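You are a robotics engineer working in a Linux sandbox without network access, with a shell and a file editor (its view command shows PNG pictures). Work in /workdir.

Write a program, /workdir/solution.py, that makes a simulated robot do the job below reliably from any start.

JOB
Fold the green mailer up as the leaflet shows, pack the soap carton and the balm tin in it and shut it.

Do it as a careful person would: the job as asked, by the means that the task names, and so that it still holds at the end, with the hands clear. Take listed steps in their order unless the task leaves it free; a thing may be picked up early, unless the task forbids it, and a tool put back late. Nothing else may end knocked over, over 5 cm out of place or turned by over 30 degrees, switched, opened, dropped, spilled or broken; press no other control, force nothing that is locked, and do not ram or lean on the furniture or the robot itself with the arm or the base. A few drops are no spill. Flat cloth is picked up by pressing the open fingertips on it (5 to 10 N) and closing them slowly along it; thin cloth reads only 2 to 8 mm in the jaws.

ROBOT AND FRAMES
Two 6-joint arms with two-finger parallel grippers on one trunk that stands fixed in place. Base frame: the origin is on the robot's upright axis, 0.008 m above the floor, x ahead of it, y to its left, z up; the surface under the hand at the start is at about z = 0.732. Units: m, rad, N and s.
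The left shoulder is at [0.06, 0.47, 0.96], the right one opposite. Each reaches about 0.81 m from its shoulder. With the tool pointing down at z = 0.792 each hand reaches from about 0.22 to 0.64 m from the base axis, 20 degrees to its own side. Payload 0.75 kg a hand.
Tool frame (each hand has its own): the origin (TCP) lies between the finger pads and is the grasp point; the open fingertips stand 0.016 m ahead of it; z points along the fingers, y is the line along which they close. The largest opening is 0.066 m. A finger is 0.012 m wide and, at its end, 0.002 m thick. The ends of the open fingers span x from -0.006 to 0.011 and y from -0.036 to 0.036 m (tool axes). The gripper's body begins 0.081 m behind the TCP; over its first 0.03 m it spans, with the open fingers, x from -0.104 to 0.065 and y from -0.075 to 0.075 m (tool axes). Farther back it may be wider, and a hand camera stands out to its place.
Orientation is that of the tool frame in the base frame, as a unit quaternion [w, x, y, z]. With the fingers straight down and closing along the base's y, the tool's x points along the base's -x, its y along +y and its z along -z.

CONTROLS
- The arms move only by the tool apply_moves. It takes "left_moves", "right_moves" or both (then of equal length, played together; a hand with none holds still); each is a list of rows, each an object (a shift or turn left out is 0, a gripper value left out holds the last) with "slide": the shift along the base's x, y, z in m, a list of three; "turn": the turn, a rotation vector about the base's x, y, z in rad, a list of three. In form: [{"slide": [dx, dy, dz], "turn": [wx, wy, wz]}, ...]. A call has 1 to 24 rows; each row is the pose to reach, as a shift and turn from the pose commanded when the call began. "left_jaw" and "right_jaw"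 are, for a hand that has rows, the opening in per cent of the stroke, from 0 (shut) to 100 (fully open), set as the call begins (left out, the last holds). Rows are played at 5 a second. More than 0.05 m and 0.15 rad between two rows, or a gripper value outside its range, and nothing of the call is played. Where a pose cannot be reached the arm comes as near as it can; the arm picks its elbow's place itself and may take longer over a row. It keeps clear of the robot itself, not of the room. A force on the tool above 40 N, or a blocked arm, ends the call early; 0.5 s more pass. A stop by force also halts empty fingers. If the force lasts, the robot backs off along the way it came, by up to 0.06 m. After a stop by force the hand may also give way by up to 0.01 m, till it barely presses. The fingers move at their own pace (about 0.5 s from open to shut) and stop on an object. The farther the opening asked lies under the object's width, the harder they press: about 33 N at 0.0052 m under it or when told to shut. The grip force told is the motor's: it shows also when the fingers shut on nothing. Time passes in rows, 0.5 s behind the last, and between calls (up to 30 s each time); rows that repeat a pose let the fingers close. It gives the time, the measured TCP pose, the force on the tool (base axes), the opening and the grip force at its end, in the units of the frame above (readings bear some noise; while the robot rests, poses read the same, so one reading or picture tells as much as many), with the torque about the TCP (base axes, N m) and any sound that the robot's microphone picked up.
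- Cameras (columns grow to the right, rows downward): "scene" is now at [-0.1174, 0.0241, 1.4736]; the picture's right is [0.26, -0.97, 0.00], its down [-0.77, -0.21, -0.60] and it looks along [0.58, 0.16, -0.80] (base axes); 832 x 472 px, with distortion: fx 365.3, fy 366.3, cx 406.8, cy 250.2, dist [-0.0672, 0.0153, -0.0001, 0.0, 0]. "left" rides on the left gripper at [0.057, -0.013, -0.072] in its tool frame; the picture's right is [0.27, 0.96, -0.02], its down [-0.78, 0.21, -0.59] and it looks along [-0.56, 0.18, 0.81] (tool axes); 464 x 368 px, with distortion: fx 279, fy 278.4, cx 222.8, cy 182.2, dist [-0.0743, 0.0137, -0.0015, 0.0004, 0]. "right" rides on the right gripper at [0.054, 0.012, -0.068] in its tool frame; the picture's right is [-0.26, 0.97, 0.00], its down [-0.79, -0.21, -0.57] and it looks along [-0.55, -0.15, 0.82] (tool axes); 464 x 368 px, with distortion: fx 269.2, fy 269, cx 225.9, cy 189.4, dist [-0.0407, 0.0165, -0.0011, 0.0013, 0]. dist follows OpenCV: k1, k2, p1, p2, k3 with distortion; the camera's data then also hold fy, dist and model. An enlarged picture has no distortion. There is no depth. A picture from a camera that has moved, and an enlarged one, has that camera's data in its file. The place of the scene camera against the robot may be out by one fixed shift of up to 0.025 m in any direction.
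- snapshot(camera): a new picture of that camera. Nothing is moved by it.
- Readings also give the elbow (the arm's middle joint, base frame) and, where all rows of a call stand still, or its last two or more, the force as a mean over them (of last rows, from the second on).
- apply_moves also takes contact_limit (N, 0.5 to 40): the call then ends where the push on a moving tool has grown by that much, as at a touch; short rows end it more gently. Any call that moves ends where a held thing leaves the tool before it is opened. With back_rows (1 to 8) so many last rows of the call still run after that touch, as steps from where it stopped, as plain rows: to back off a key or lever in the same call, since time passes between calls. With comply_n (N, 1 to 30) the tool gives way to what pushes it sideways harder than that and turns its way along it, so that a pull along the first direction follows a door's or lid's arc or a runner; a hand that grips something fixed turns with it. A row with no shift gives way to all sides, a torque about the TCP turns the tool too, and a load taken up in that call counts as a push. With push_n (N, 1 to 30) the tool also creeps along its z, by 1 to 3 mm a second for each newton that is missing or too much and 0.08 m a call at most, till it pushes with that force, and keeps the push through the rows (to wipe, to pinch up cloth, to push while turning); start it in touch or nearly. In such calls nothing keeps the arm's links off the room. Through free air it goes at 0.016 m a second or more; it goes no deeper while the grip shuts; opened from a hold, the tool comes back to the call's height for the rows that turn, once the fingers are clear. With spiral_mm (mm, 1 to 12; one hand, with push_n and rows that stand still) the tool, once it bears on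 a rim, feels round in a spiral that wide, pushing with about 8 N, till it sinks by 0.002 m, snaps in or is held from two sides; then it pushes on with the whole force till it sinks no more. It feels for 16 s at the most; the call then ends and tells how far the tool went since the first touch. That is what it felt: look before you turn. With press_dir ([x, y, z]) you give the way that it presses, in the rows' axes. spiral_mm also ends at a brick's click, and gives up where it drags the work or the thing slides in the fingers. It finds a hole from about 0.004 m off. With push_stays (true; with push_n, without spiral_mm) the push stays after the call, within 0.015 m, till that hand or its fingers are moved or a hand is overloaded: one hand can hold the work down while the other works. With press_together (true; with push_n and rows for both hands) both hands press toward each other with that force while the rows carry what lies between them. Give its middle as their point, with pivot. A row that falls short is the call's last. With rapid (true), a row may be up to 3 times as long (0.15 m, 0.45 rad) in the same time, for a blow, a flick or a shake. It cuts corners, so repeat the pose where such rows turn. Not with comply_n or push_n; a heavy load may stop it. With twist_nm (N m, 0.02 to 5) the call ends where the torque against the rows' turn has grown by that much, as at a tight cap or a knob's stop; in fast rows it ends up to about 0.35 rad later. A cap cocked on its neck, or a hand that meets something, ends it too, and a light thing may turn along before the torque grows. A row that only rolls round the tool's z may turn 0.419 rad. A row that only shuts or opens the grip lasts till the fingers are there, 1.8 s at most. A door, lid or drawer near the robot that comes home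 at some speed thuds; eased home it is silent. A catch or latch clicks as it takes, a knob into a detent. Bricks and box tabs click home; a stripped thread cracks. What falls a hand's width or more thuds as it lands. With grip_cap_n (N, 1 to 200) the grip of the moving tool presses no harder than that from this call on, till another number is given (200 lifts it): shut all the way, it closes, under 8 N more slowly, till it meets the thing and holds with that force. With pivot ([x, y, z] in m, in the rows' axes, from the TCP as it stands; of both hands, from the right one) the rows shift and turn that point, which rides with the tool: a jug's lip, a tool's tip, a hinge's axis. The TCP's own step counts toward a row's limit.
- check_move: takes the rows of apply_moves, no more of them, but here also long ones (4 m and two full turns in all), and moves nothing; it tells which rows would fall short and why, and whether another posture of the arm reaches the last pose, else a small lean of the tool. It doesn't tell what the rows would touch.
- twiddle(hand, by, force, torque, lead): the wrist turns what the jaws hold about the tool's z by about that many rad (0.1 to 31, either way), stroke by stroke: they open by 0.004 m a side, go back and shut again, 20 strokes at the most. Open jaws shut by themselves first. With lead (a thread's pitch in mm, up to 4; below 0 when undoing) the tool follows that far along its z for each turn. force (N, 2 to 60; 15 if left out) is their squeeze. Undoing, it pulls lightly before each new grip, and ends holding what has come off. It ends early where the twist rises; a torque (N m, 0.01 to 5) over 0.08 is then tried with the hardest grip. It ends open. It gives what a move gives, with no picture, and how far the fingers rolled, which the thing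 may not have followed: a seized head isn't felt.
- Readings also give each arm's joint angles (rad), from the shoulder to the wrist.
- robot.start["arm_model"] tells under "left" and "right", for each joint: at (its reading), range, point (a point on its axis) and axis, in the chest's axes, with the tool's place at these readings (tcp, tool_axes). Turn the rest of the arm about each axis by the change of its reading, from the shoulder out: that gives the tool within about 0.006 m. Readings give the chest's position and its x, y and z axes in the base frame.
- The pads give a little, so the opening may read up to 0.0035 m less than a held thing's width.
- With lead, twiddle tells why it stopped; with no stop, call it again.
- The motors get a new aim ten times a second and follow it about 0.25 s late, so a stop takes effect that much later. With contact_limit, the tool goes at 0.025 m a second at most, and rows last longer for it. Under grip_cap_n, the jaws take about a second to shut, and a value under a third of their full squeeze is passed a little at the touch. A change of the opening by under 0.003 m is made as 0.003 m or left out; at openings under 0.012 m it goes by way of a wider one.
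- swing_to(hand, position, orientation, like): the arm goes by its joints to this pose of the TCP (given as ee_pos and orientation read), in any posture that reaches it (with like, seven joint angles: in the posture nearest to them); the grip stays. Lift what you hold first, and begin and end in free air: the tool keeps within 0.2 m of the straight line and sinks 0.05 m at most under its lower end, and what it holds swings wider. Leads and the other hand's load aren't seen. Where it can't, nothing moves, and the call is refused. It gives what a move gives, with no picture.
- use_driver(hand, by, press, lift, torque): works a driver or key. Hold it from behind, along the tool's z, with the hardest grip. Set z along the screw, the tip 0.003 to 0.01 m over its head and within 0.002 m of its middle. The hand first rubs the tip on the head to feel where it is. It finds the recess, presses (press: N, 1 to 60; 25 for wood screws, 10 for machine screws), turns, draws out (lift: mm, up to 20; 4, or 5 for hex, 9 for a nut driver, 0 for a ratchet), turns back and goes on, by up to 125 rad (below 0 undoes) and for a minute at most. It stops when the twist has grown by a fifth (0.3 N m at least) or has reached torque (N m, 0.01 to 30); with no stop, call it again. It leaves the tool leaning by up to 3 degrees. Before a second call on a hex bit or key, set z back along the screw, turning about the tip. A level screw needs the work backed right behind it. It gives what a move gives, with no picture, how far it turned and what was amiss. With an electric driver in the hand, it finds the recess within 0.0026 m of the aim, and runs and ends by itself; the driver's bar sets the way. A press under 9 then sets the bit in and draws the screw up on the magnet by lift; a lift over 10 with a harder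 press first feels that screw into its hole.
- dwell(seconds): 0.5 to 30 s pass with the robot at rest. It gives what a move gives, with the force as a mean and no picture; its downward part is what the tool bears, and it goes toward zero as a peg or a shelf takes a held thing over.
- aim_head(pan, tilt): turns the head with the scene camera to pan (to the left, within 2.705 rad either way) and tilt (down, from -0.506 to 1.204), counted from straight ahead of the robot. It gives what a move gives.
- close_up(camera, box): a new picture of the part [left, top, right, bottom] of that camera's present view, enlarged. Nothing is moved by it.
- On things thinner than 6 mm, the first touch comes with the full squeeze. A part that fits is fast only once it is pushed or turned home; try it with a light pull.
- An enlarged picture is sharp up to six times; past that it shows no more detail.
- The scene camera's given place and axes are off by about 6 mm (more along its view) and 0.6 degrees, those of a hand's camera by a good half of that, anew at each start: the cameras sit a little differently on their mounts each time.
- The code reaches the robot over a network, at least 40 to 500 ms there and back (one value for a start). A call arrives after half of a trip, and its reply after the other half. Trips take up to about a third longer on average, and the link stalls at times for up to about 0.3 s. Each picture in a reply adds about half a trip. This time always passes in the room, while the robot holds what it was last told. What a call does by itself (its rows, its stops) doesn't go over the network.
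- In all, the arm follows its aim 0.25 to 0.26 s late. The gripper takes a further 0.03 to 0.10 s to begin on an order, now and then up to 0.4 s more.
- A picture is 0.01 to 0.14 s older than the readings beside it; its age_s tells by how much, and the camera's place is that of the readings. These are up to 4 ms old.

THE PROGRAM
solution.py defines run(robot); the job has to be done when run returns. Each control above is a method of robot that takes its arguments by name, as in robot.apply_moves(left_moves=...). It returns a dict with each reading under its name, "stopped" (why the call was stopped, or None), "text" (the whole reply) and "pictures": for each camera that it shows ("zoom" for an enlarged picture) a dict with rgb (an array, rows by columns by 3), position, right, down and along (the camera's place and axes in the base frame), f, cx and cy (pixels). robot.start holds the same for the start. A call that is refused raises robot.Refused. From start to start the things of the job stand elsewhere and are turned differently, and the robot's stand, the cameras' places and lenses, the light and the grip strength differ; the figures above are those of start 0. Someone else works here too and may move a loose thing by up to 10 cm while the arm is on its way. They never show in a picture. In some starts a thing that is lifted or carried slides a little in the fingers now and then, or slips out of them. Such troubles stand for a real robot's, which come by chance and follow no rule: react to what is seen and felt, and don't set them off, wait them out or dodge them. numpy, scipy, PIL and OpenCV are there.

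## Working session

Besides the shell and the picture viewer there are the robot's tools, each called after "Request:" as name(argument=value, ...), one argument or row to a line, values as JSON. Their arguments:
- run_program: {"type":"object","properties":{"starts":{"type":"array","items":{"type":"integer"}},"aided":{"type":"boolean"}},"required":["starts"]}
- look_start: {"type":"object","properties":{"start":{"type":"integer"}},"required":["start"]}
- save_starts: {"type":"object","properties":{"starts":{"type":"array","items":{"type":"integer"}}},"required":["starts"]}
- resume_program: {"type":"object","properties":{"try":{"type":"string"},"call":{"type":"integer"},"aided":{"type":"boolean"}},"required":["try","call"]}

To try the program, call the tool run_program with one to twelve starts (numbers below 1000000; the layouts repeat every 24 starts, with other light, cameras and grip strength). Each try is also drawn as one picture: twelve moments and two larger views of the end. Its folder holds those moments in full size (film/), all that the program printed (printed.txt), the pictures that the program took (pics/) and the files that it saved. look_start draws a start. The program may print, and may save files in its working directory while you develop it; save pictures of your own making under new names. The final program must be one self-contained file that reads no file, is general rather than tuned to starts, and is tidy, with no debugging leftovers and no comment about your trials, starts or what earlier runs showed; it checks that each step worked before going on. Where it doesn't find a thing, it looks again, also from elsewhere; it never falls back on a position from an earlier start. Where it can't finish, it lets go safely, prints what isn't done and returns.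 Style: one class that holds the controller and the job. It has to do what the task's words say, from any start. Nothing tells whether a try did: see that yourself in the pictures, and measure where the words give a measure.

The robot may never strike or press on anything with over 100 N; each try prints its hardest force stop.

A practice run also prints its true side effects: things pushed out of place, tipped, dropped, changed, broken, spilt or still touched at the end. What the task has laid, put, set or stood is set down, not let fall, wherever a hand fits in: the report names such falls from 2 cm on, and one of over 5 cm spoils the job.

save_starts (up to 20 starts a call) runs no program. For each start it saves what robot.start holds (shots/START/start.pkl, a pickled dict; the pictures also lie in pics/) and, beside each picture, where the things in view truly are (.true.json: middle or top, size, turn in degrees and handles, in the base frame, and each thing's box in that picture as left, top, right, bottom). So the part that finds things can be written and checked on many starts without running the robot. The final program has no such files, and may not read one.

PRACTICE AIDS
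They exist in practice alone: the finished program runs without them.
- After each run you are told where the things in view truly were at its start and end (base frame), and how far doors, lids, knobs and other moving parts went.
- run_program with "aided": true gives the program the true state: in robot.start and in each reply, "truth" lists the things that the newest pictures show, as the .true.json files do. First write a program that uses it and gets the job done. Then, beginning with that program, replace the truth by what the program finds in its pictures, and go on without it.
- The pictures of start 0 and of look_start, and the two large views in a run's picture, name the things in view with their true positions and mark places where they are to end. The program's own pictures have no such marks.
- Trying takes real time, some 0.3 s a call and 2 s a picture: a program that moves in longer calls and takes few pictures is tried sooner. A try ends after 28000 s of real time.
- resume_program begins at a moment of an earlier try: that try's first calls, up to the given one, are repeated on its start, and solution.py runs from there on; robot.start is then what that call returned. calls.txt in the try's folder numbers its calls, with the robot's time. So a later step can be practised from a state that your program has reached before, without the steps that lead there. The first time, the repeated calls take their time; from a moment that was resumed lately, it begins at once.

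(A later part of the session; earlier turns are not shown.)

View /workdir/tmp/m.png

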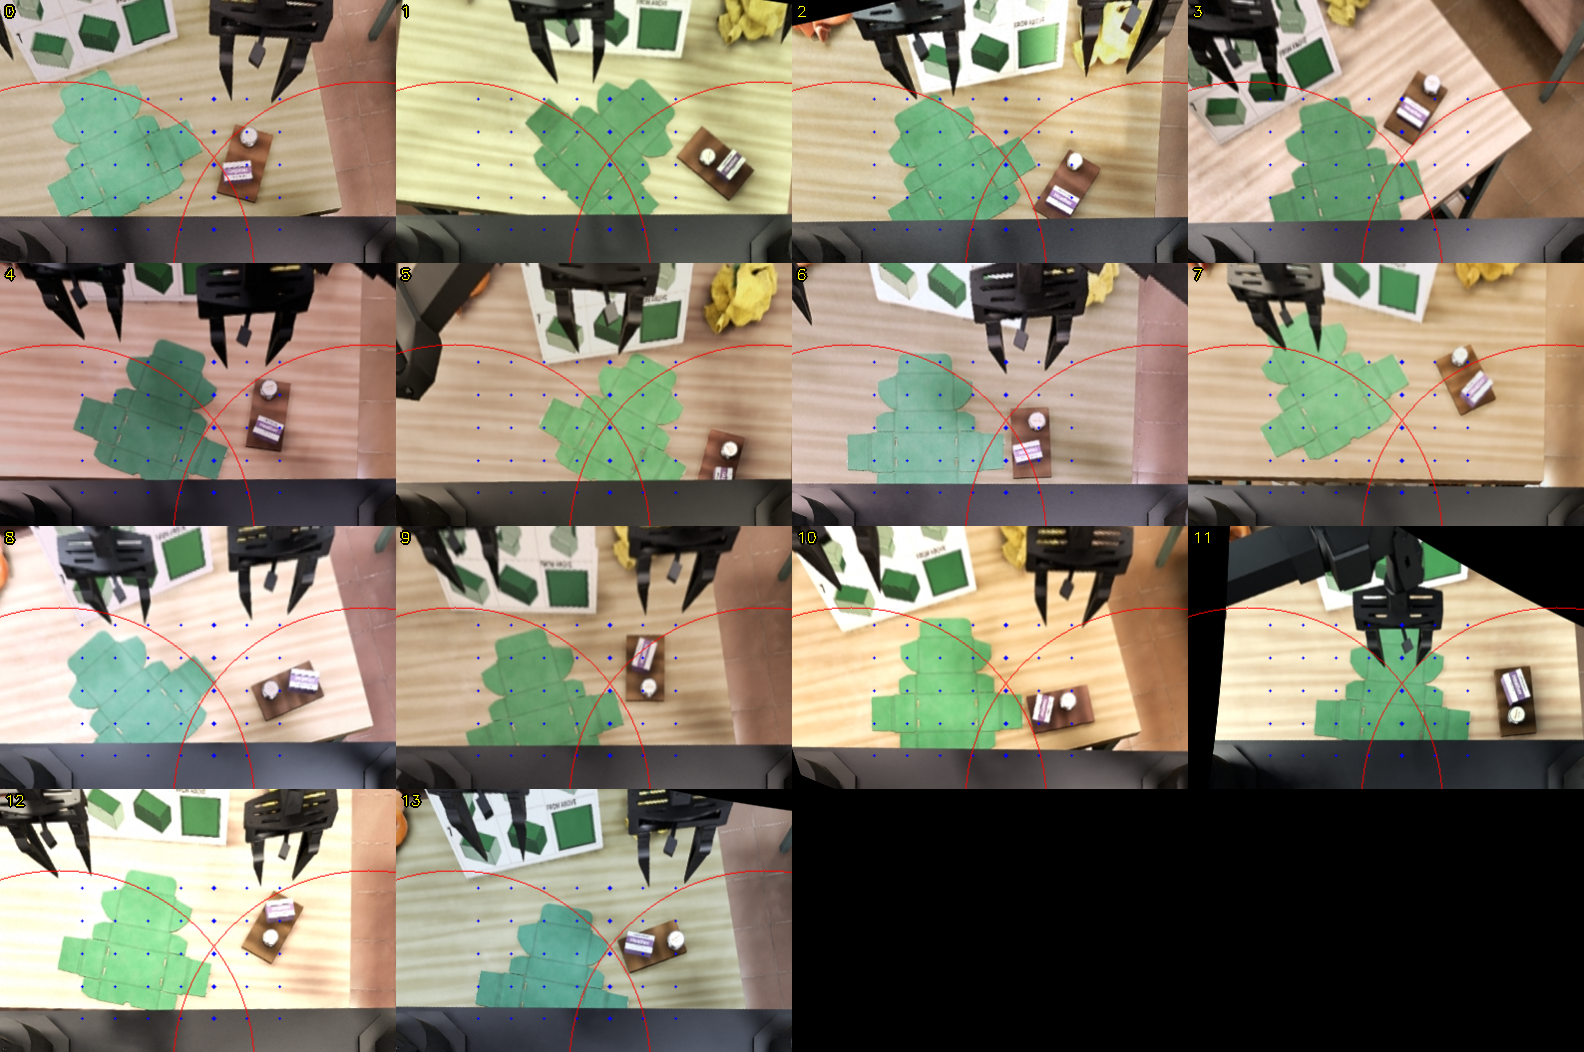

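```bash
cd /workdir; for r in runs/00* runs/01[0-3]*; do echo $r $(ls $r/pics/*left.png 2>/dev/null| wc -l) $(ls $r/pics/*right.png 2>/dev/null| wc -l) $(ls $r/pics/*zoom.png 2>/dev/null| wc -l); done; ls tmp; cat dev/e3.py
```

```text
runs/002_start0 1 1 8
runs/004_start11 1 1 0
runs/005_start11 3 2 5
runs/006_start1 17 17 38
runs/007_start1 1 1 3
runs/008_start1 1 1 6
runs/009_start1 1 1 3
runs/010_start1 1 1 2
runs/011_start1 2 1 0
runs/012_start1 1 1 0
runs/013_start11 5 1 0
g.py
id.py
kp.py
lay.py
log.txt
m.png
ortho.png
ortho.py
ortho2.py
pnp.py
rec.pkl
top.py
def job(d):
    d.head(d.W(0,0,0))
    RL=aim(d.yaw+90,78,90); RR=aim(60,78,90); x=-50
    d.move(left=d.tip((x,-140,120),RL),right=d.tip((110,15,120),RR),jaws={'left':0,'right':0},free=True)
    d.move(left=d.tip((x,-140,25),RL),right=d.tip((110,15,25),RR),free=True)
    d.move(left=d.tip((x,-130,-1),RL),right=d.tip((110,15,2),RR,F=(0,0,-8)),v=.03)
    for y,z in((-113,-1),(-111,1),(-109,4),(-107,10),(-102,20),(-96,30),(-88,40)):
        d.move(left=d.tip((x,y,z),RL),v=.03)
    fw=d.T['green mailer front wall']; y=d.loc(np.array(fw['pivot']))[1]+x*rad(d.T['green mailer']['yaw']-d.yaw)
    arc=lambda a,r:d.tip((x,y-r*np.cos(rad(a)),r*np.sin(rad(a))-.5),RL)
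    if d.cur.get('fW',9)<5: return
    d.move(left=arc(45,85),v=.05)
    d.move(left=[arc(20,85),arc(5,75),arc(8,55)],v=.08)
    for a,back in((60,10),(90,30),(110,50),(125,60),(140,70)):
        d.move(left=[arc(b,54) for b in np.linspace(back,a,5)],v=.08,hold=1,tag=f'to{a}')
        if a==125: d.zoom(d.W(0,0,50),.4)
        if a==110:
            d.move(left=[arc(b,54) for b in np.linspace(a,back,3)],v=.08,hold=1)
            d.move(left=[arc(b,54) for b in np.linspace(back,a,5)],v=.08,hold=1,tag=f'to{a}'); d.wait(10)
        d.move(left=[arc(b,54) for b in np.linspace(a,back,3)],v=.08,hold=1)
        if a==90: d.wait(5)
    d.wait(5);d.wait(20); d.show(SH)
    d.move(left=d.tip((x,-180,120),RL))
    d.zoom(d.W(0,0,50),.4)
```

```bash
cd /workdir; ls; ls dev tmp runs shots; wc -l dev/*.py; cat dev/lib0.py
```

```text
dev
pics
runs
shots
solution.py
start0
tmp
dev:
dry.py
e1.py
e2.py
e3.py
e4.py
e5.py
e6.py
e7.py
e8.py
flat.py
lg
lib0.py
plot.py
sheet.py

runs:
002_start0
004_start11
005_start11
006_start1
007_start1
008_start1
009_start1
010_start1
011_start1
012_start1
013_start11
014_start11
015_start11
016_start1
017_start1
018_start1
019_start1
020_start1
021_start1
022_start1
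023_start1
024_start1
025_start1

shots:
0
1
10
11
12
13
2
3
4
5
6
7
8
9

tmp:
g.py
id.py
kp.py
lay.py
log.txt
m.png
ortho.png
ortho.py
ortho2.py
pnp.py
rec.pkl
top.py
   35 dev/dry.py
   14 dev/e1.py
   22 dev/e2.py
   24 dev/e3.py
   26 dev/e4.py
   24 dev/e5.py
   37 dev/e6.py
   26 dev/e7.py
   18 dev/e8.py
   21 dev/flat.py
  129 dev/lib0.py
   17 dev/plot.py
   14 dev/sheet.py
  407 total
import numpy as np, time, os, pickle, cv2
from scipy.spatial.transform import Rotation as Ro
UP=np.array([0,0,1.]); rad=np.radians
SH={'left':np.array([.06,.47,.96]),'right':np.array([.06,-.47,.96])}
L1=np.hypot(.05955,.3);A1=np.arctan2(.05955,.3);L2=.3;L3=.1998;TIP=.016
def rot(v): return Ro.from_rotvec(v).as_matrix()
def Rx(a): return rot([a,0,0])
def Ry(a): return rot([0,a,0])
def Rz(a): return rot([0,0,a])
def unit(v): v=np.array(v,float); return v/np.linalg.norm(v)
TOOL=np.array([[0,0,1.],[0,1,0],[-1,0,0]])
def fk(h,q):
    R=Rz(q[0])@Ry(q[1]); p=SH[h]+R@[.05955,0,.3]
    R=R@Ry(q[2]-np.pi/2); p=p+R@[L2,0,0]
    R=R@Rx(q[3])@Ry(q[4])@Rx(q[5])
    return p+R@[L3,0,0],R@TOOL
def ik(h,p,R,like=None):
    w=p-R[:,2]*L3-SH[h]; q0=np.arctan2(w[1],w[0]); r=np.hypot(w[0],w[1]); d=np.linalg.norm(w)
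    a=np.arccos(np.clip((L1*L1+d*d-L2*L2)/(2*L1*d),-1,1)); b=np.arccos(np.clip((d*d-L1*L1-L2*L2)/(2*L1*L2),-1,1))
    q1=np.pi/2-np.arctan2(w[2],r)-a-A1; q2=b+A1
    M=(Rz(q0)@Ry(q1+q2-np.pi/2)).T@R@TOOL.T
    q4=np.arccos(np.clip(M[0,0],-1,1)); q3=np.arctan2(M[1,0],-M[2,0]); q5=np.arctan2(M[0,1],M[0,2])
    return np.array([q0,q1,q2,q3,q4,q5])
def joints(r,h):
    q=np.array(r[h+'_joint angles'])[[0,1,3,4,5,6]]
    return q*([-1,1,1,-1,1,-1] if h=='left' else 1)
def readpose(r,h):
    w,x,y,z=r[h+'_orientation']; return np.array(r[h+'_ee_pos']),Ro.from_quat([x,y,z,w]).as_matrix()
def jac(h,q):
    p,R=fk(h,q); J=np.zeros((6,6))
    for i in range(6):
        d=q.copy(); d[i]+=1e-5; p2,R2=fk(h,d); J[:3,i]=(p2-p)/1e-5; J[3:,i]=Ro.from_matrix(R2@R.T).as_rotvec()/1e-5
    return J
def aim(az,el,roll=0):
    "tool z points along azimuth az, el below level; roll 0: closing line level, hand camera underneath"
    return Rz(rad(az))@Ry(rad(el))@Rx(rad(roll))@TOOL
def proj(p,P):
    d=np.asarray(P)-p['position']; z=d@p['along']; x=d@p['right']/z; y=d@p['down']/z
    if 'dist' in p:
        k1,k2,p1,p2,k3=p['dist']; r=x*x+y*y; s=1+k1*r+k2*r*r
        x,y=x*s+2*p1*x*y+p2*(r+2*x*x),y*s+p1*(r+2*y*y)+2*p2*x*y
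    return np.stack([p['f']*x+p['cx'],p.get('fy',p['f'])*y+p['cy']],-1)
SHORT={'left':'L','right':'R','front':'f','back':'b','wall':'W','ear':'E','outer':'o','inner':'i','top':'t','lid':'Lid','wing':'G','tuck':'Tuck','flap':''}
DEAD=np.array([2,11,7.5,2.5,3.6,3.5])/1e3;SAG=np.array([0,30,36,38,20,0])/1e3;KP=np.array([120,265,250,130,170,20.])
class Dev:
    def __init__(s,robot):
        s.robot=robot; s.r=robot.start; s.log=open('log.txt','w'); s.rec=[]; s.n=0
        if 'left_ee_pos' not in s.r: s.r=robot.dwell(seconds=.5); s.n+=1
        s.cmd={h:readpose(s.r,h) for h in SH}; s.T={}; s.note(s.r)
        s.want={h:(*s.cmd[h],np.zeros(3)) for h in SH}; s.q={h:joints(s.r,h) for h in SH}; s.sg={h:np.zeros(6) for h in SH}; s.bias={h:np.zeros(3) for h in SH}
        s.cmd={h:s.order(h,*s.want[h]) for h in SH}
        if s.r['clock']==0: s.cmd={h:(s.cmd[h][0],aim(0,90)) for h in SH}
        s.cam=robot.start['pictures'].get('scene')
    def P(s,*a): print(*a,file=s.log,flush=True)
    def note(s,r):
        s.cur={}
        for t in r.get('truth',[]):
            s.T[t['name']]=t
            if 'now' in t: s.cur[''.join(SHORT[w] for w in t['name'].split()[2:])]=t['now']
    def frame(s):
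        m=s.T['green mailer']; s.yaw=m['yaw']; s.B=Rz(rad(s.yaw)); s.O=np.array([*m['centre'][:2],m['foot_top_z'][0]])
    def W(s,x,y,z): return s.O+s.B@np.array([x,y,z])/1000
    def loc(s,p): return s.B.T@(p-s.O)*1000
    def tip(s,xyz,R,side=0,F=(0,0,0)): return s.W(*xyz)-R@[0,side,TIP],R,s.B@F
    def show(s,hs,tag=''):
        r=s.r; t=f'{s.n} {tag} '; f=lambda v:','.join('%d'%round(x) for x in v)
        for h in hs:
            p,R=readpose(r,h); c,C=s.want[h][:2]; a=s.loc(p+R[:,2]*TIP)
            t+=f"{h[0]} {f(a)} e{f(a-s.loc(c+C[:,2]*TIP))} F{f(s.B.T@r[h+'_contact_force'])} w{r[h+'_gripper_width']*1000:.0f} "
        m=s.T['green mailer']
        t+=f"M{f(s.loc(np.array(m['centre'])))},{m['yaw']-s.yaw:.0f},{m['tilt']} "+' '.join(f'{k}={v:.0f}' for k,v in sorted(s.cur.items()) if abs(v)>=1)
        s.P(t,*[l[:150] for l in r['text'].split('\n') if any(w in l for w in('sound','stopped','short','heard','click'))])
    def order(s,h,p,R,F):
        q=ik(h,p,R); J=jac(h,q); q=q+J[:3].T@F/KP; s.sg[h]=np.clip(s.sg[h]+(q-s.q[h])/.003,-1,1); s.q[h]=q
        p,R=fk(h,q+DEAD*s.sg[h]+SAG*J[2]); return p+s.bias[h],R
    def move(s,left=None,right=None,v=.15,w=.6,jaws={},tag='',free=False,hold=0,**kw):
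        ways={h:[(*t,np.zeros(3))[:3] for t in (x if isinstance(x,list) else [x])] for h,x in(('left',left),('right',right)) if x is not None}
        rows={h:[] for h in ways}; at=s.want
        for k in range(max(map(len,ways.values()))+hold):
            to={h:x[min(k,len(x)-1)] for h,x in ways.items()}
            rv={h:Ro.from_matrix(to[h][1]@at[h][1].T).as_rotvec() for h in to}
            n=max(1,*[int(np.ceil(max(np.linalg.norm(to[h][0]-at[h][0])/v,np.linalg.norm(rv[h])/w,np.linalg.norm(to[h][2]-at[h][2])/30)*5)) for h in to])
            for h in to:
                for i in range(1,n+1): rows[h].append(s.order(h,at[h][0]+(to[h][0]-at[h][0])*i/n,rot(rv[h]*i/n)@at[h][1],at[h][2]+(to[h][2]-at[h][2])*i/n))
                at[h]=to[h]
        N=len(next(iter(rows.values())))
        for a in range(0,N,24):
            args=dict(kw)
            for h in rows:
                p0,R0=s.cmd[h]
                args[h+'_moves']=[{'slide':(p-p0).tolist(),'turn':Ro.from_matrix(R@R0.T).as_rotvec().tolist()} for p,R in rows[h][a:a+24]]
                s.cmd[h]=rows[h][a:a+24][-1]
                if h in jaws: args[h+'_jaw']=jaws[h]
            s.r=s.robot.apply_moves(**args); s.n+=1; s.note(s.r)
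            s.rec.append(dict(kind='move',n=s.n,cmd=dict(s.cmd),want=dict(s.want),bias=dict(s.bias),sg=dict(s.sg),rows={h:rows[h][a:a+24] for h in rows},r=s.r))
            if s.r['stopped'] or 'out of reach' in s.r['text']:
                for h in rows:
                    s.want[h]=(*readpose(s.r,h),np.zeros(3)); s.q[h]=joints(s.r,h); s.cmd[h]=s.order(h,*s.want[h])
                free=False; break
        if free:
            for h in rows: s.bias[h]=s.bias[h]+(at[h][0]-readpose(s.r,h)[0])*.6
        s.show(rows,tag)
        if 'out of reach' in s.r['text']: raise SystemExit
        return s.r
    def swing(s,h,to,**k):
        a=ik(h,*s.want[h][:2]); b=ik(h,*to[:2]); n=int(np.abs(b-a).max()/.1)+2
        s.move(**{h:[fk(h,q) for q in np.linspace(a,b,n)[1:]]},v=.2,**k)
    def swingto(s,h,to):
        q=ik(h,*to[:2]); like=np.insert(q*([-1,1,1,-1,1,-1] if h=='left' else 1),2,0)
        s.r=s.robot.swing_to(hand=h,position=to[0].tolist(),orientation=np.roll(Ro.from_matrix(to[1]).as_quat(),1).tolist(),like=like.tolist()); s.n+=1; s.note(s.r)
        s.cmd[h]=to[:2]; s.want[h]=to; s.q[h]=q; s.show([h],'swing'); s.P(joints(s.r,h)-q)
    def wait(s,t):
        s.r=s.robot.dwell(seconds=t); s.n+=1; s.note(s.r); s.show([],'wait')
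    def head(s,p):
        d=p-np.array([-.12,0,1.47]); s.r=s.robot.aim_head(pan=float(np.arctan2(d[1],d[0])),tilt=float(np.arctan2(-d[2],np.hypot(d[0],d[1])))); s.n+=1
        s.cam=s.snap('scene')
    def snap(s,c):
        r=s.robot.snapshot(camera=c); s.n+=1; p=r['pictures'][c]; s.rec.append(dict(kind=c,n=s.n,pic=p,r=s.r,truth=r.get('truth'))); return p
    def zoom(s,p,size=.3):
        if s.cam is None: s.cam=s.snap('scene')
        u,v=proj(s.cam,p); k=s.cam['f']*size/2/np.linalg.norm(p-s.cam['position'])
        r=s.robot.close_up(camera='scene',box=[int(u-k),int(v-k*.7),int(u+k),int(v+k*.7)]); s.n+=1
        p=r['pictures']['zoom']; s.rec.append(dict(kind='zoom',n=s.n,pic=p,r=s.r,truth=r.get('truth'))); return p
    def save(s): pickle.dump(s.rec,open('rec.pkl','wb'))
def run(robot):
    d=Dev(robot); d.frame()
    try: job(d)
    except SystemExit: pass
    finally: d.save()
```

```bash
cd /workdir; cat dev/e8.py; cat dev/dry.py; cat dev/flat.py; cat dev/lg; cat dev/sheet.py; cat tmp/pnp.py
```

```text
def job(d):
    x,hinge,edge,e=20,-56.5,-120,80
    RL=aim(d.yaw+90,e,-90); z0=-2; L=lambda y,z,F=(0,0,0):d.tip((x,y,z+z0),RL,0,F)
    RR=d.want['right'][1]
    c,s=lambda a:np.cos(rad(a)),lambda a:np.sin(rad(a))
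    arc=lambda a,r,f=0:L(hinge-r*c(a),r*s(a)+1,(0,f*c(a),-f*s(a)))
    p,R,_=d.want['left']; d.move(left=[(p+d.B@[-.04,-.04,0],R),(p+d.B@[-.04,-.08,.06],R)],right=d.tip((75,30,70),RR))
    d.frame(); RL=aim(d.yaw+90,e,-90)
    d.swingto('left',L(edge-12,90)); d.swingto('right',d.tip((20,130,50),RR))
    d.move(left=L(edge-12,30),right=d.tip((20,130,20),RR),free=True,jaws={'left':0})
    d.move(right=[d.tip((20,130,5),RR),d.tip((20,130,5),RR,F=(0,0,-15))],v=.04)
    at=30
    for a,t in((110,0),(120,0),(130,0),(140,0),(150,0),(150,3),(150,10),(160,0),(170,0),(180,0),(180,10)):
        d.move(left=[arc(b,48) for b in np.linspace(at+10,a,8)],v=.1,tag=f'to{a}')
        if t: d.wait(t); d.zoom(d.W(0,-50,0))
        at=max(10,a/2-35)
        d.move(left=[arc(b,52) for b in np.linspace(a,at,6)],v=.1)
    d.wait(30)
"kinematic dry run: python3 dev/dry.py START"
import sys,json,glob; sys.path.insert(0,'/workdir/dev'); sys.path.insert(0,'/workdir')
from lib0 import *
import itertools
BOX=np.array([c for b in(((-25,20),(-75,75),(90,115)),((-108,-62),(-23,23),(115,160)),((45,65),(-22,22),(88,108)),((-35,25),(-35,35),(113,240))) for c in itertools.product(*b)])/1000*[1,1,-1]+[0,0,TIP]
PARTS=np.array([((-25,20),(-75,75),(90,115)),((-108,-62),(-23,23),(115,160)),((45,65),(-22,22),(88,108)),((-62,25),(-35,35),(113,240)),((-25,27),(-60,60),(50,90)),((-12,15),(-48,48),(0,50))])/1000.
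PARTS[:,2]=TIP-PARTS[:,2,::-1]
PTS=np.vstack([list(itertools.product(*[np.linspace(a,b,max(2,int((b-a)/.012))) for a,b in B])) for B in PARTS])
def gap(a,b):
    P=(PTS@a[1].T+a[0]-b[0])@b[1]
    return min(np.linalg.norm(P-np.clip(P,B[:,0],B[:,1]),axis=1).min() for B in PARTS)
class Dry:
    def __init__(s,i):
        s.start=pickle.load(open(f'/workdir/shots/{i}/start.pkl','rb')); s.start['truth']=json.load(open(f'/workdir/shots/{i}/pics/000_scene.true.json'))['things']
        s.r=dict(s.start); s.c={h:readpose(s.r,h) for h in SH}; s.n=0
        for h in SH: s.c[h][0][2]+=.007
    def apply_moves(s,**k):
        s.n+=1
        for h in SH:
            p0,R0=s.c[h]; w={}
            for row in k.get(h+'_moves',[]):
                p,R=s.c[h]=p0+row['slide'],rot(row['turn'])@R0; q=ik(h,p,R); P=BOX@R.T+p
                if q[1]>1.21 or q[2]<.25: w['reach']=q[1]
                if q[4]<.2 or q[4]>2.15: w['wrist']=q[4]
                if abs(q[5])>3: w['roll']=q[5]
                if np.any((P[:,0]<.18)&(P[:,2]<.845)): w['deck']=1
            if w: print(s.n,h,w)
            p,R=s.c[h]; s.r[h+'_ee_pos']=list(p-[0,0,.007]); s.r[h+'_orientation']=np.roll(Ro.from_matrix(R).as_quat(),1)
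        g=gap(*s.c.values())
        if g<.025: print(s.n,'hands',round(g*1000))
        return dict(s.r)
    def __getattr__(s,n):
        def f(**k): s.n+=1; return dict(s.r,pictures=dict(s.start['pictures'],zoom=s.start['pictures']['scene']))
        return f
os.chdir('/workdir/tmp'); import solution; solution.run(Dry(int(sys.argv[1])))
from lib0 import *
from scipy.optimize import least_squares
from scipy import ndimage as ni
HALF=[(0,-109),(5.5,-110.5),(9.5,-114.5),(11,-120),(91.5,-120),(91.5,-117.3),(119,-115.5),(143.8,-101.5),(143.8,-63.5),(139,-58.5),(158,-58.2),(158,-54),(163,-54),(225.7,-51),(225.7,51),(163,54),(158,54),(158,58.2),(139,58.5),(143.8,63.5),(143.8,101.5),(119,115.5),(91.3,117.3),(91.3,119.8),(83.3,119.8),(83.3,122.2),(91,124),(104,130),(116,140),(127,153.5),(137,168),(137,203.5),(83.3,222),(83.3,229.5),(78,229.5),(78,262),(76,271),(71,279),(63,284),(54,286),(0,286)]
OUT=np.array(HALF+[(-x,y) for x,y in HALF[::-1][1:-1]],float)
K=2;m=np.zeros((700*K,700*K),np.uint8);cv2.fillPoly(m,[np.round((OUT+350)*K*16).astype(np.int32)],1,shift=4)
SDF=(ni.distance_transform_edt(1-m)-ni.distance_transform_edt(m))/K+.25
def sdf(P): return ni.map_coordinates(SDF,[(P[:,1]+350)*K,(P[:,0]+350)*K],order=1,mode='nearest')
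def rays(p,uv):
    Km=np.array([[p['f'],0,p['cx']],[0,p.get('fy',p['f']),p['cy']],[0,0,1]])
    xy=cv2.undistortPoints(np.array(uv,float).reshape(-1,1,2),Km,np.array(p.get('dist',np.zeros(5)),float))[:,0]
    return xy[:,:1]*p['right']+xy[:,1:]*p['down']+p['along']
def edges(p):
    im=cv2.GaussianBlur(p['rgb'].astype(np.float32),(0,0),1.); g=(im[...,1]-im[...,0])/(im[...,1]+im[...,0]+20); 
    green=(g>.09)&(im[...,1]>im[...,2]); dark=im.max(2)<55
    dark=ni.binary_dilation(ni.binary_opening(dark,iterations=3),iterations=6)
    lab,n=ni.label(green); sz=np.bincount(lab.ravel()); sz[0]=0; green=sz[lab]>max(1500,sz.max()*.25)
    cs,_=cv2.findContours(green.astype(np.uint8),cv2.RETR_EXTERNAL,cv2.CHAIN_APPROX_NONE)
    if not cs: return np.zeros((0,2))
    uv=np.vstack([c[:,0] for c in cs]); H,W=g.shape
    return uv[(uv[:,0]>2)&(uv[:,1]>2)&(uv[:,0]<W-3)&(uv[:,1]<H-3)&~dark[uv[:,1],uv[:,0]]]
#!/bin/bash
d=$(ls -d /workdir/runs/* | sort -t/ -k4 -n | tail -1); cut -c1-${1:-170} $d/log.txt
import sys,glob,cv2,numpy as np,os
def sheet(ims,cols=3,w=520,out='/workdir/tmp/m.png',labels=None):
    hh=max(int(i.shape[0]*w/i.shape[1]) for i in ims); T=[]
    for k,i in enumerate(ims):
        t=np.zeros((hh,w,3),np.uint8); r=cv2.resize(i,(w,int(i.shape[0]*w/i.shape[1])),interpolation=cv2.INTER_AREA); t[:len(r)]=r
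        if labels: cv2.putText(t,labels[k],(4,16),0,.5,(0,0,0),3); cv2.putText(t,labels[k],(4,16),0,.5,(0,255,255),1)
        T.append(t)
    while len(T)%cols: T.append(T[0]*0)
    cv2.imwrite(out,np.vstack([np.hstack(T[k:k+cols]) for k in range(0,len(T),cols)]))
if __name__=='__main__':
    d=sorted(glob.glob('/workdir/runs/*'),key=lambda s:int(os.path.basename(s).split('_')[0]))[-1] if sys.argv[1]=='last' else glob.glob(f'/workdir/runs/{sys.argv[1]}_*')[0]
    fs=[f for f in sorted(glob.glob(d+'/pics/*.png')) if '/000_' not in f]
    if len(sys.argv)>4: fs=eval('fs['+sys.argv[4]+']') if ':' in sys.argv[4] else [fs[int(k)] for k in sys.argv[4].split(',')]
    sheet([cv2.imread(f) for f in fs],int(sys.argv[2]),int(sys.argv[3]),labels=[os.path.basename(f)[:-4] for f in fs])
import sys; sys.path.insert(0,'dev')
from flat import *; from sheet import sheet
np.set_printoptions(precision=1,suppress=True,linewidth=160)
B=Rz(rad(-134));O=np.array([.377,.041,.7395]);ims=[]
for h in SH:
  for r in pickle.load(open('runs/006_start1/rec.pkl','rb')):
    if r['kind']!=h: continue
    p=r['pic'];uv=edges(p)
    if len(uv)<400: continue
    d=rays(p,uv); t,R=readpose(r['r'],h); t=t+R[:,2]*TIP
    def f(x):
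        Q=rot(x[3:]/100); c=t+x[:3]/1000+Q@(p['position']-t); D=d@Q.T; k=((O[2]-c[2])/np.minimum(D[:,2],-.05))
        return np.r_[sdf((c+D*k[:,None]-O)@B*1000)/k*.27,x[:3]/8,x[3:]/8]
    x=np.zeros(6)
    for s in(10,3,1): x=least_squares(f,x,loss='cauchy',f_scale=s).x
    print(h,r['n'],len(uv),'%.2f'%np.mean(abs(f(x))<1.5),'dp',x[:3],'rot(base)',np.degrees(x[3:]/100),'tool',np.degrees(R.T@x[3:]/100),'q',np.degrees(joints(r['r'],h)).round())
```

View /workdir/start0/pics/000_scene.png

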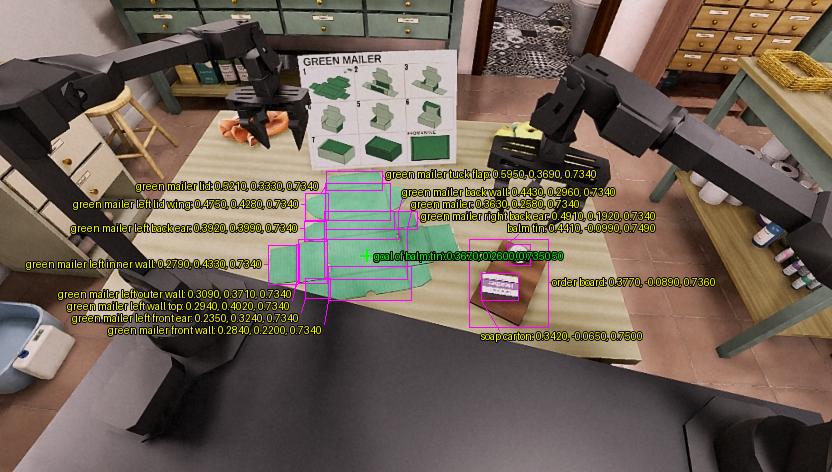

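```bash
cd /workdir; python3 tmp/pnp.py; cat shots/0/pics/000_scene.true.json | head -c 5000; ls pics shots/0 shots/0/pics; cat tmp/top.py; cat dev/e3.py
```

```text
left 7 647 0.65 dp [-1.   4.1 -0.4] rot(base) [-3.9  0.8  1.3] tool [-0.3 -3.8 -1.8] q [-43.  24. 104.   4.  45.  59.]
left 15 525 0.59 dp [4.6 6.4 3.9] rot(base) [-2.5 -0.2  1.8] tool [ 2.2 -1.5 -1.6] q [-15.  18. 106. -40.  51.  18.]
left 31 503 0.80 dp [-5.7  5.2 12.3] rot(base) [-1.7  1.3  1.7] tool [ 1.9 -0.9 -1.8] q [-38.   1. 122.  -3.  54.  24.]
left 47 648 0.75 dp [6.9 2.5 7.4] rot(base) [-1.9  0.4  2. ] tool [ 1.6 -1.7 -1.5] q [-26.  22. 113. -56.  48.  39.]
left 55 458 0.80 dp [0.6 4.3 0.2] rot(base) [-2.7  0.5  1.7] tool [ 2.6  0.1 -1.8] q [-34.  24.  92.  -8.  57. -28.]
left 63 481 0.75 dp [-3.2  2.   1.9] rot(base) [-2.7  1.3  1.3] tool [-0.2 -3.  -1.3] q [-46.  10. 115.  -2.  54.  74.]
left 71 447 0.72 dp [ 4.3  4.4 -0.8] rot(base) [-3.2  1.3  1.5] tool [ 3.2  0.1 -1.9] q [-37.  29.  96. -16.  45. -13.]
left 79 605 0.32 dp [25.  31.8  6.6] rot(base) [-5.4  3.5 -3.3] tool [ 5.9 -3.3  2.6] q [-41.  27.  88. -25.  60.  43.]
left 95 694 0.56 dp [1.1 3.9 3.3] rot(base) [-2.7  1.5  1.2] tool [ 2.8 -0.4 -1.7] q [-44.  27.  87.  -0.  55.  -8.]
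left 111 599 0.66 dp [-2.8  6.1  1. ] rot(base) [-2.8  1.   1.5] tool [ 0.5 -2.5 -2.2] q [-42. -10. 139.   2.  36.  54.]
left 119 448 0.66 dp [4.5 5.8 5.1] rot(base) [-2.1  0.3  2. ] tool [ 2.  -0.8 -2. ] q [-17.  16. 114. -31.  48.  11.]
right 8 514 0.90 dp [-1.7 -1.4  4. ] rot(base) [ 1.5  2.2 -2.7] tool [-1.9  1.2  3. ] q [45. 32. 78. -1. 61. 19.]
right 24 665 0.89 dp [ 1.4 -3.2  3.5] rot(base) [ 1.8  1.5 -2.7] tool [-0.8 -1.   3.3] q [ 39.  17. 121.  62.  21. -53.]
right 32 726 0.88 dp [-1.  -2.9  5.9] rot(base) [ 1.9  1.1 -2.3] tool [-1.3 -1.8  2.3] q [ 20.  10. 115.  35.  57. -53.]
right 48 671 0.88 dp [ 0.6 -4.3  4.1] rot(base) [ 1.7  1.4 -2.6] tool [ 1.1 -1.5  2.9] q [  29.    7.  125.   32.   44. -128.]
right 64 757 0.90 dp [-0.1 -4.4  5.1] rot(base) [ 1.7  1.7 -2.3] tool [ 0.8 -1.9  2.7] q [  36.   13.  109.   30.   52. -112.]
right 72 572 0.84 dp [ 2.2 -4.7  2.7] rot(base) [ 2.2  0.5 -2.9] tool [ 0.8 -2.   2.9] q [  -1.    2.  142.   67.   43. -122.]
right 96 569 0.93 dp [-1.6 -1.4  5.9] rot(base) [ 2.   1.2 -2.1] tool [-1.8 -0.9  2.4] q [ 30.  27.  87.  29.  57. -14.]
right 112 578 0.85 dp [-2.3 -3.4  2.3] rot(base) [ 1.9  0.7 -2.6] tool [ 0.1 -2.   2.6] q [ 19.  22. 101.   5.  58. -91.]
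right 120 708 0.94 dp [-0.7 -5.2  1.7] rot(base) [ 1.5  1.7 -2.6] tool [-0.8 -0.2  3.3] q [ 51.  13. 118.  12.  20.  -1.]
right 128 522 0.94 dp [ 2.4 -4.   4.5] rot(base) [ 2.2  0.7 -2.7] tool [-0.7 -2.   2.8] q [ 10.   2. 142.  75.  40. -79.]
{"time_s": 0.0, "things": [{"name": "green mailer", "centre": [0.363, 0.258, 0.734], "size": [0.186, 0.113, 0.003], "yaw": -64.0, "tilt": 0, "foot_top_z": [0.732, 0.735], "box": [324, 229, 407, 279]}, {"name": "soap carton", "centre": [0.342, -0.065, 0.75], "size": [0.078, 0.05, 0.019], "yaw": 96.0, "tilt": 0, "foot_top_z": [0.74, 0.759], "box": [481, 273, 518, 300]}, {"name": "green mailer inside", "top": [0.367, 0.26, 0.735], "size": [0.142, 0.086], "yaw": -64.0}, {"name": "balm tin", "centre": [0.441, -0.099, 0.749], "size": [0.05, 0.05, 0.019], "yaw": 28.0, "tilt": 0, "foot_top_z": [0.74, 0.759], "box": [507, 244, 530, 265]}, {"name": "green mailer left back ear", "centre": [0.392, 0.399, 0.734], "handles": [[0.38, 0.415, 0.734]], "moves": "turns", "axis": [0.9, 0.43, 0.0], "pivot": [0.404, 0.377, 0.734], "now": 0.0, "shut_open": [90.0, 0.0], "box": [304, 221, 326, 241]}, {"name": "green mailer left lid wing", "centre": [0.475, 0.428, 0.734], "handles": [[0.476, 0.454, 0.734]], "moves": "turns", "axis": [0.9, 0.43, 0.0], "pivot": [0.484, 0.406, 0.734], "now": 0.0, "shut_open": [90.0, 0.0], "box": [305, 193, 328, 220]}, {"name": "green mailer left outer wall", "centre": [0.309, 0.371, 0.734], "moves": "turns", "axis": [0.9, 0.43, 0.0], "pivot": [0.323, 0.342, 0.734], "now": -0.0, "shut_open": [90.0, 0.0], "box": [298, 239, 327, 283]}, {"name": "green mailer left wall top", "centre": [0.294, 0.402, 0.734], "moves": "turns", "axis": [0.9, 0.43, 0.0], "pivot": [0.296, 0.399, 0.734], "now": 0.0, "shut_open": [90.0, 0.0], "box": [296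, 244, 299, 282]}, {"name": "green mailer left inner wall", "centre": [0.279, 0.433, 0.734], "handles": [[0.269, 0.454, 0.734]], "moves": "turns", "axis": [0.9, 0.43, 0.0], "pivot": [0.293, 0.405, 0.734], "now": 0.0, "shut_open": [90.0, 0.0], "box": [268, 245, 296, 284]}, {"name": "green mailer back wall", "centre": [0.443, 0.296, 0.734], "moves": "turns", "axis": [0.43, -0.9, 0.0], "pivot": [0.414, 0.282, 0.734], "now": -0.0, "shut_open": [90.0, 0.0], "box": [324, 211, 398, 239]}, {"name": "green mailer lid", "centre": [0.521, 0.333, 0.734], "moves": "turns", "axis": [0.43, -0.9, 0.0], "pivot": [0.471, 0.309, 0.734], "now": -0.0, "shut_open": [90.0, 0.0], "box": [325, 183, 390, 220]}, {"name": "green mailer left front ear", "centre": [0.235, 0.324, 0.734], "handles": [[0.23, 0.343, 0.734]], "moves": "turns", "axis": [0.9, 0.43, 0.0], "pivot": [0.244, 0.301, 0.734], "now": -0.0, "shut_open": [90.0, 0.0], "box": [305, 278, 330, 298]}, {"name": "order board", "centre": [0.377, -0.089, 0.736], "size": [0.116, 0.202, 0.008], "yaw": -105.0, "tilt": 0, "foot_top_z": [0.732, 0.74], "box": [469, 239, 548, 327]}, {"name": "green mailer tuck flap", "centre": [0.595, 0.369, 0.734], "handles": [[0.613, 0.378, 0.734]], "moves": "turns", "axis": [0.43, -0.9, 0.0], "pivot": [0.57, 0.357, 0.734], "now": -0.0, "shut_open": [90.0, 0.0], "box": [326, 171, 382, 190]}, {"name": "green mailer front wall", "centre": [0.284, 0.22, 0.734], "moves": "turns", "axis": [-0.43, 0.9, 0.0], "pivot": [0.312, 0.234, 0.734], "now": 0.0, "shut_open": [90.0, 0.0], "box": [328, 266, 411, 300]}, {"name": "green mailer right back ear", "centre": [0.491, 0.192, 0.734], "handles": [[0.496, 0.172, 0.734]], "moves": "turns", "axis": [-0.9, -0.43, 0.0], "pivot": [0.482, 0.215, 0.734], "now": 0.0, "shut_open": [90.0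, 0.0], "box": [394, 211, 417, 229]}]}pics:

shots/0:
pics
start.pkl

shots/0/pics:
000_left.json
000_left.png
000_left.true.json
000_right.json
000_right.png
000_right.true.json
000_scene.json
000_scene.png
000_scene.true.json
import sys,json; sys.path.insert(0,'/workdir/dev')
from lib0 import *
from sheet import sheet
ims=[]
for i in range(14):
    s=pickle.load(open(f'/workdir/shots/{i}/start.pkl','rb')); p=s['pictures']['scene']
    k=330; Y,X=np.meshgrid(np.arange(.65,-.55,-1/k),np.arange(.9,.1,-1/k))
    uv=proj(p,np.stack([X,Y,X*0+.735],-1)).astype(np.float32)
    im=cv2.remap(p['rgb'][...,::-1].copy(),uv[...,0],uv[...,1],cv2.INTER_LINEAR)
    f=lambda x,y:(int((.65-y)*k),int((.9-x)*k))
    for y in(.47,-.47): cv2.circle(im,f(.06,y),int(.596*k),(0,0,255),1)
    for x in(.2,.3,.4,.5,.6):
        for y in(-.2,-.1,0,.1,.2,.3,.4): cv2.circle(im,f(x,y),1+(y==0),(255,0,0),-1)
    ims.append(im)
sheet(ims,4,396,labels=[str(i) for i in range(14)])
def job(d):
    d.head(d.W(0,0,0))
    RL=aim(d.yaw+90,78,90); RR=aim(60,78,90); x=-50
    d.move(left=d.tip((x,-140,120),RL),right=d.tip((110,15,120),RR),jaws={'left':0,'right':0},free=True)
    d.move(left=d.tip((x,-140,25),RL),right=d.tip((110,15,25),RR),free=True)
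    d.move(left=d.tip((x,-130,-1),RL),right=d.tip((110,15,2),RR,F=(0,0,-8)),v=.03)
    for y,z in((-113,-1),(-111,1),(-109,4),(-107,10),(-102,20),(-96,30),(-88,40)):
        d.move(left=d.tip((x,y,z),RL),v=.03)
    fw=d.T['green mailer front wall']; y=d.loc(np.array(fw['pivot']))[1]+x*rad(d.T['green mailer']['yaw']-d.yaw)
    arc=lambda a,r:d.tip((x,y-r*np.cos(rad(a)),r*np.sin(rad(a))-.5),RL)
    if d.cur.get('fW',9)<5: return
    d.move(left=arc(45,85),v=.05)
    d.move(left=[arc(20,85),arc(5,75),arc(8,55)],v=.08)
    for a,back in((60,10),(90,30),(110,50),(125,60),(140,70)):
        d.move(left=[arc(b,54) for b in np.linspace(back,a,5)],v=.08,hold=1,tag=f'to{a}')
        if a==125: d.zoom(d.W(0,0,50),.4)
        if a==110:
            d.move(left=[arc(b,54) for b in np.linspace(a,back,3)],v=.08,hold=1)
            d.move(left=[arc(b,54) for b in np.linspace(back,a,5)],v=.08,hold=1,tag=f'to{a}'); d.wait(10)
        d.move(left=[arc(b,54) for b in np.linspace(a,back,3)],v=.08,hold=1)
        if a==90: d.wait(5)
    d.wait(5);d.wait(20); d.show(SH)
    d.move(left=d.tip((x,-180,120),RL))
    d.zoom(d.W(0,0,50),.4)
```

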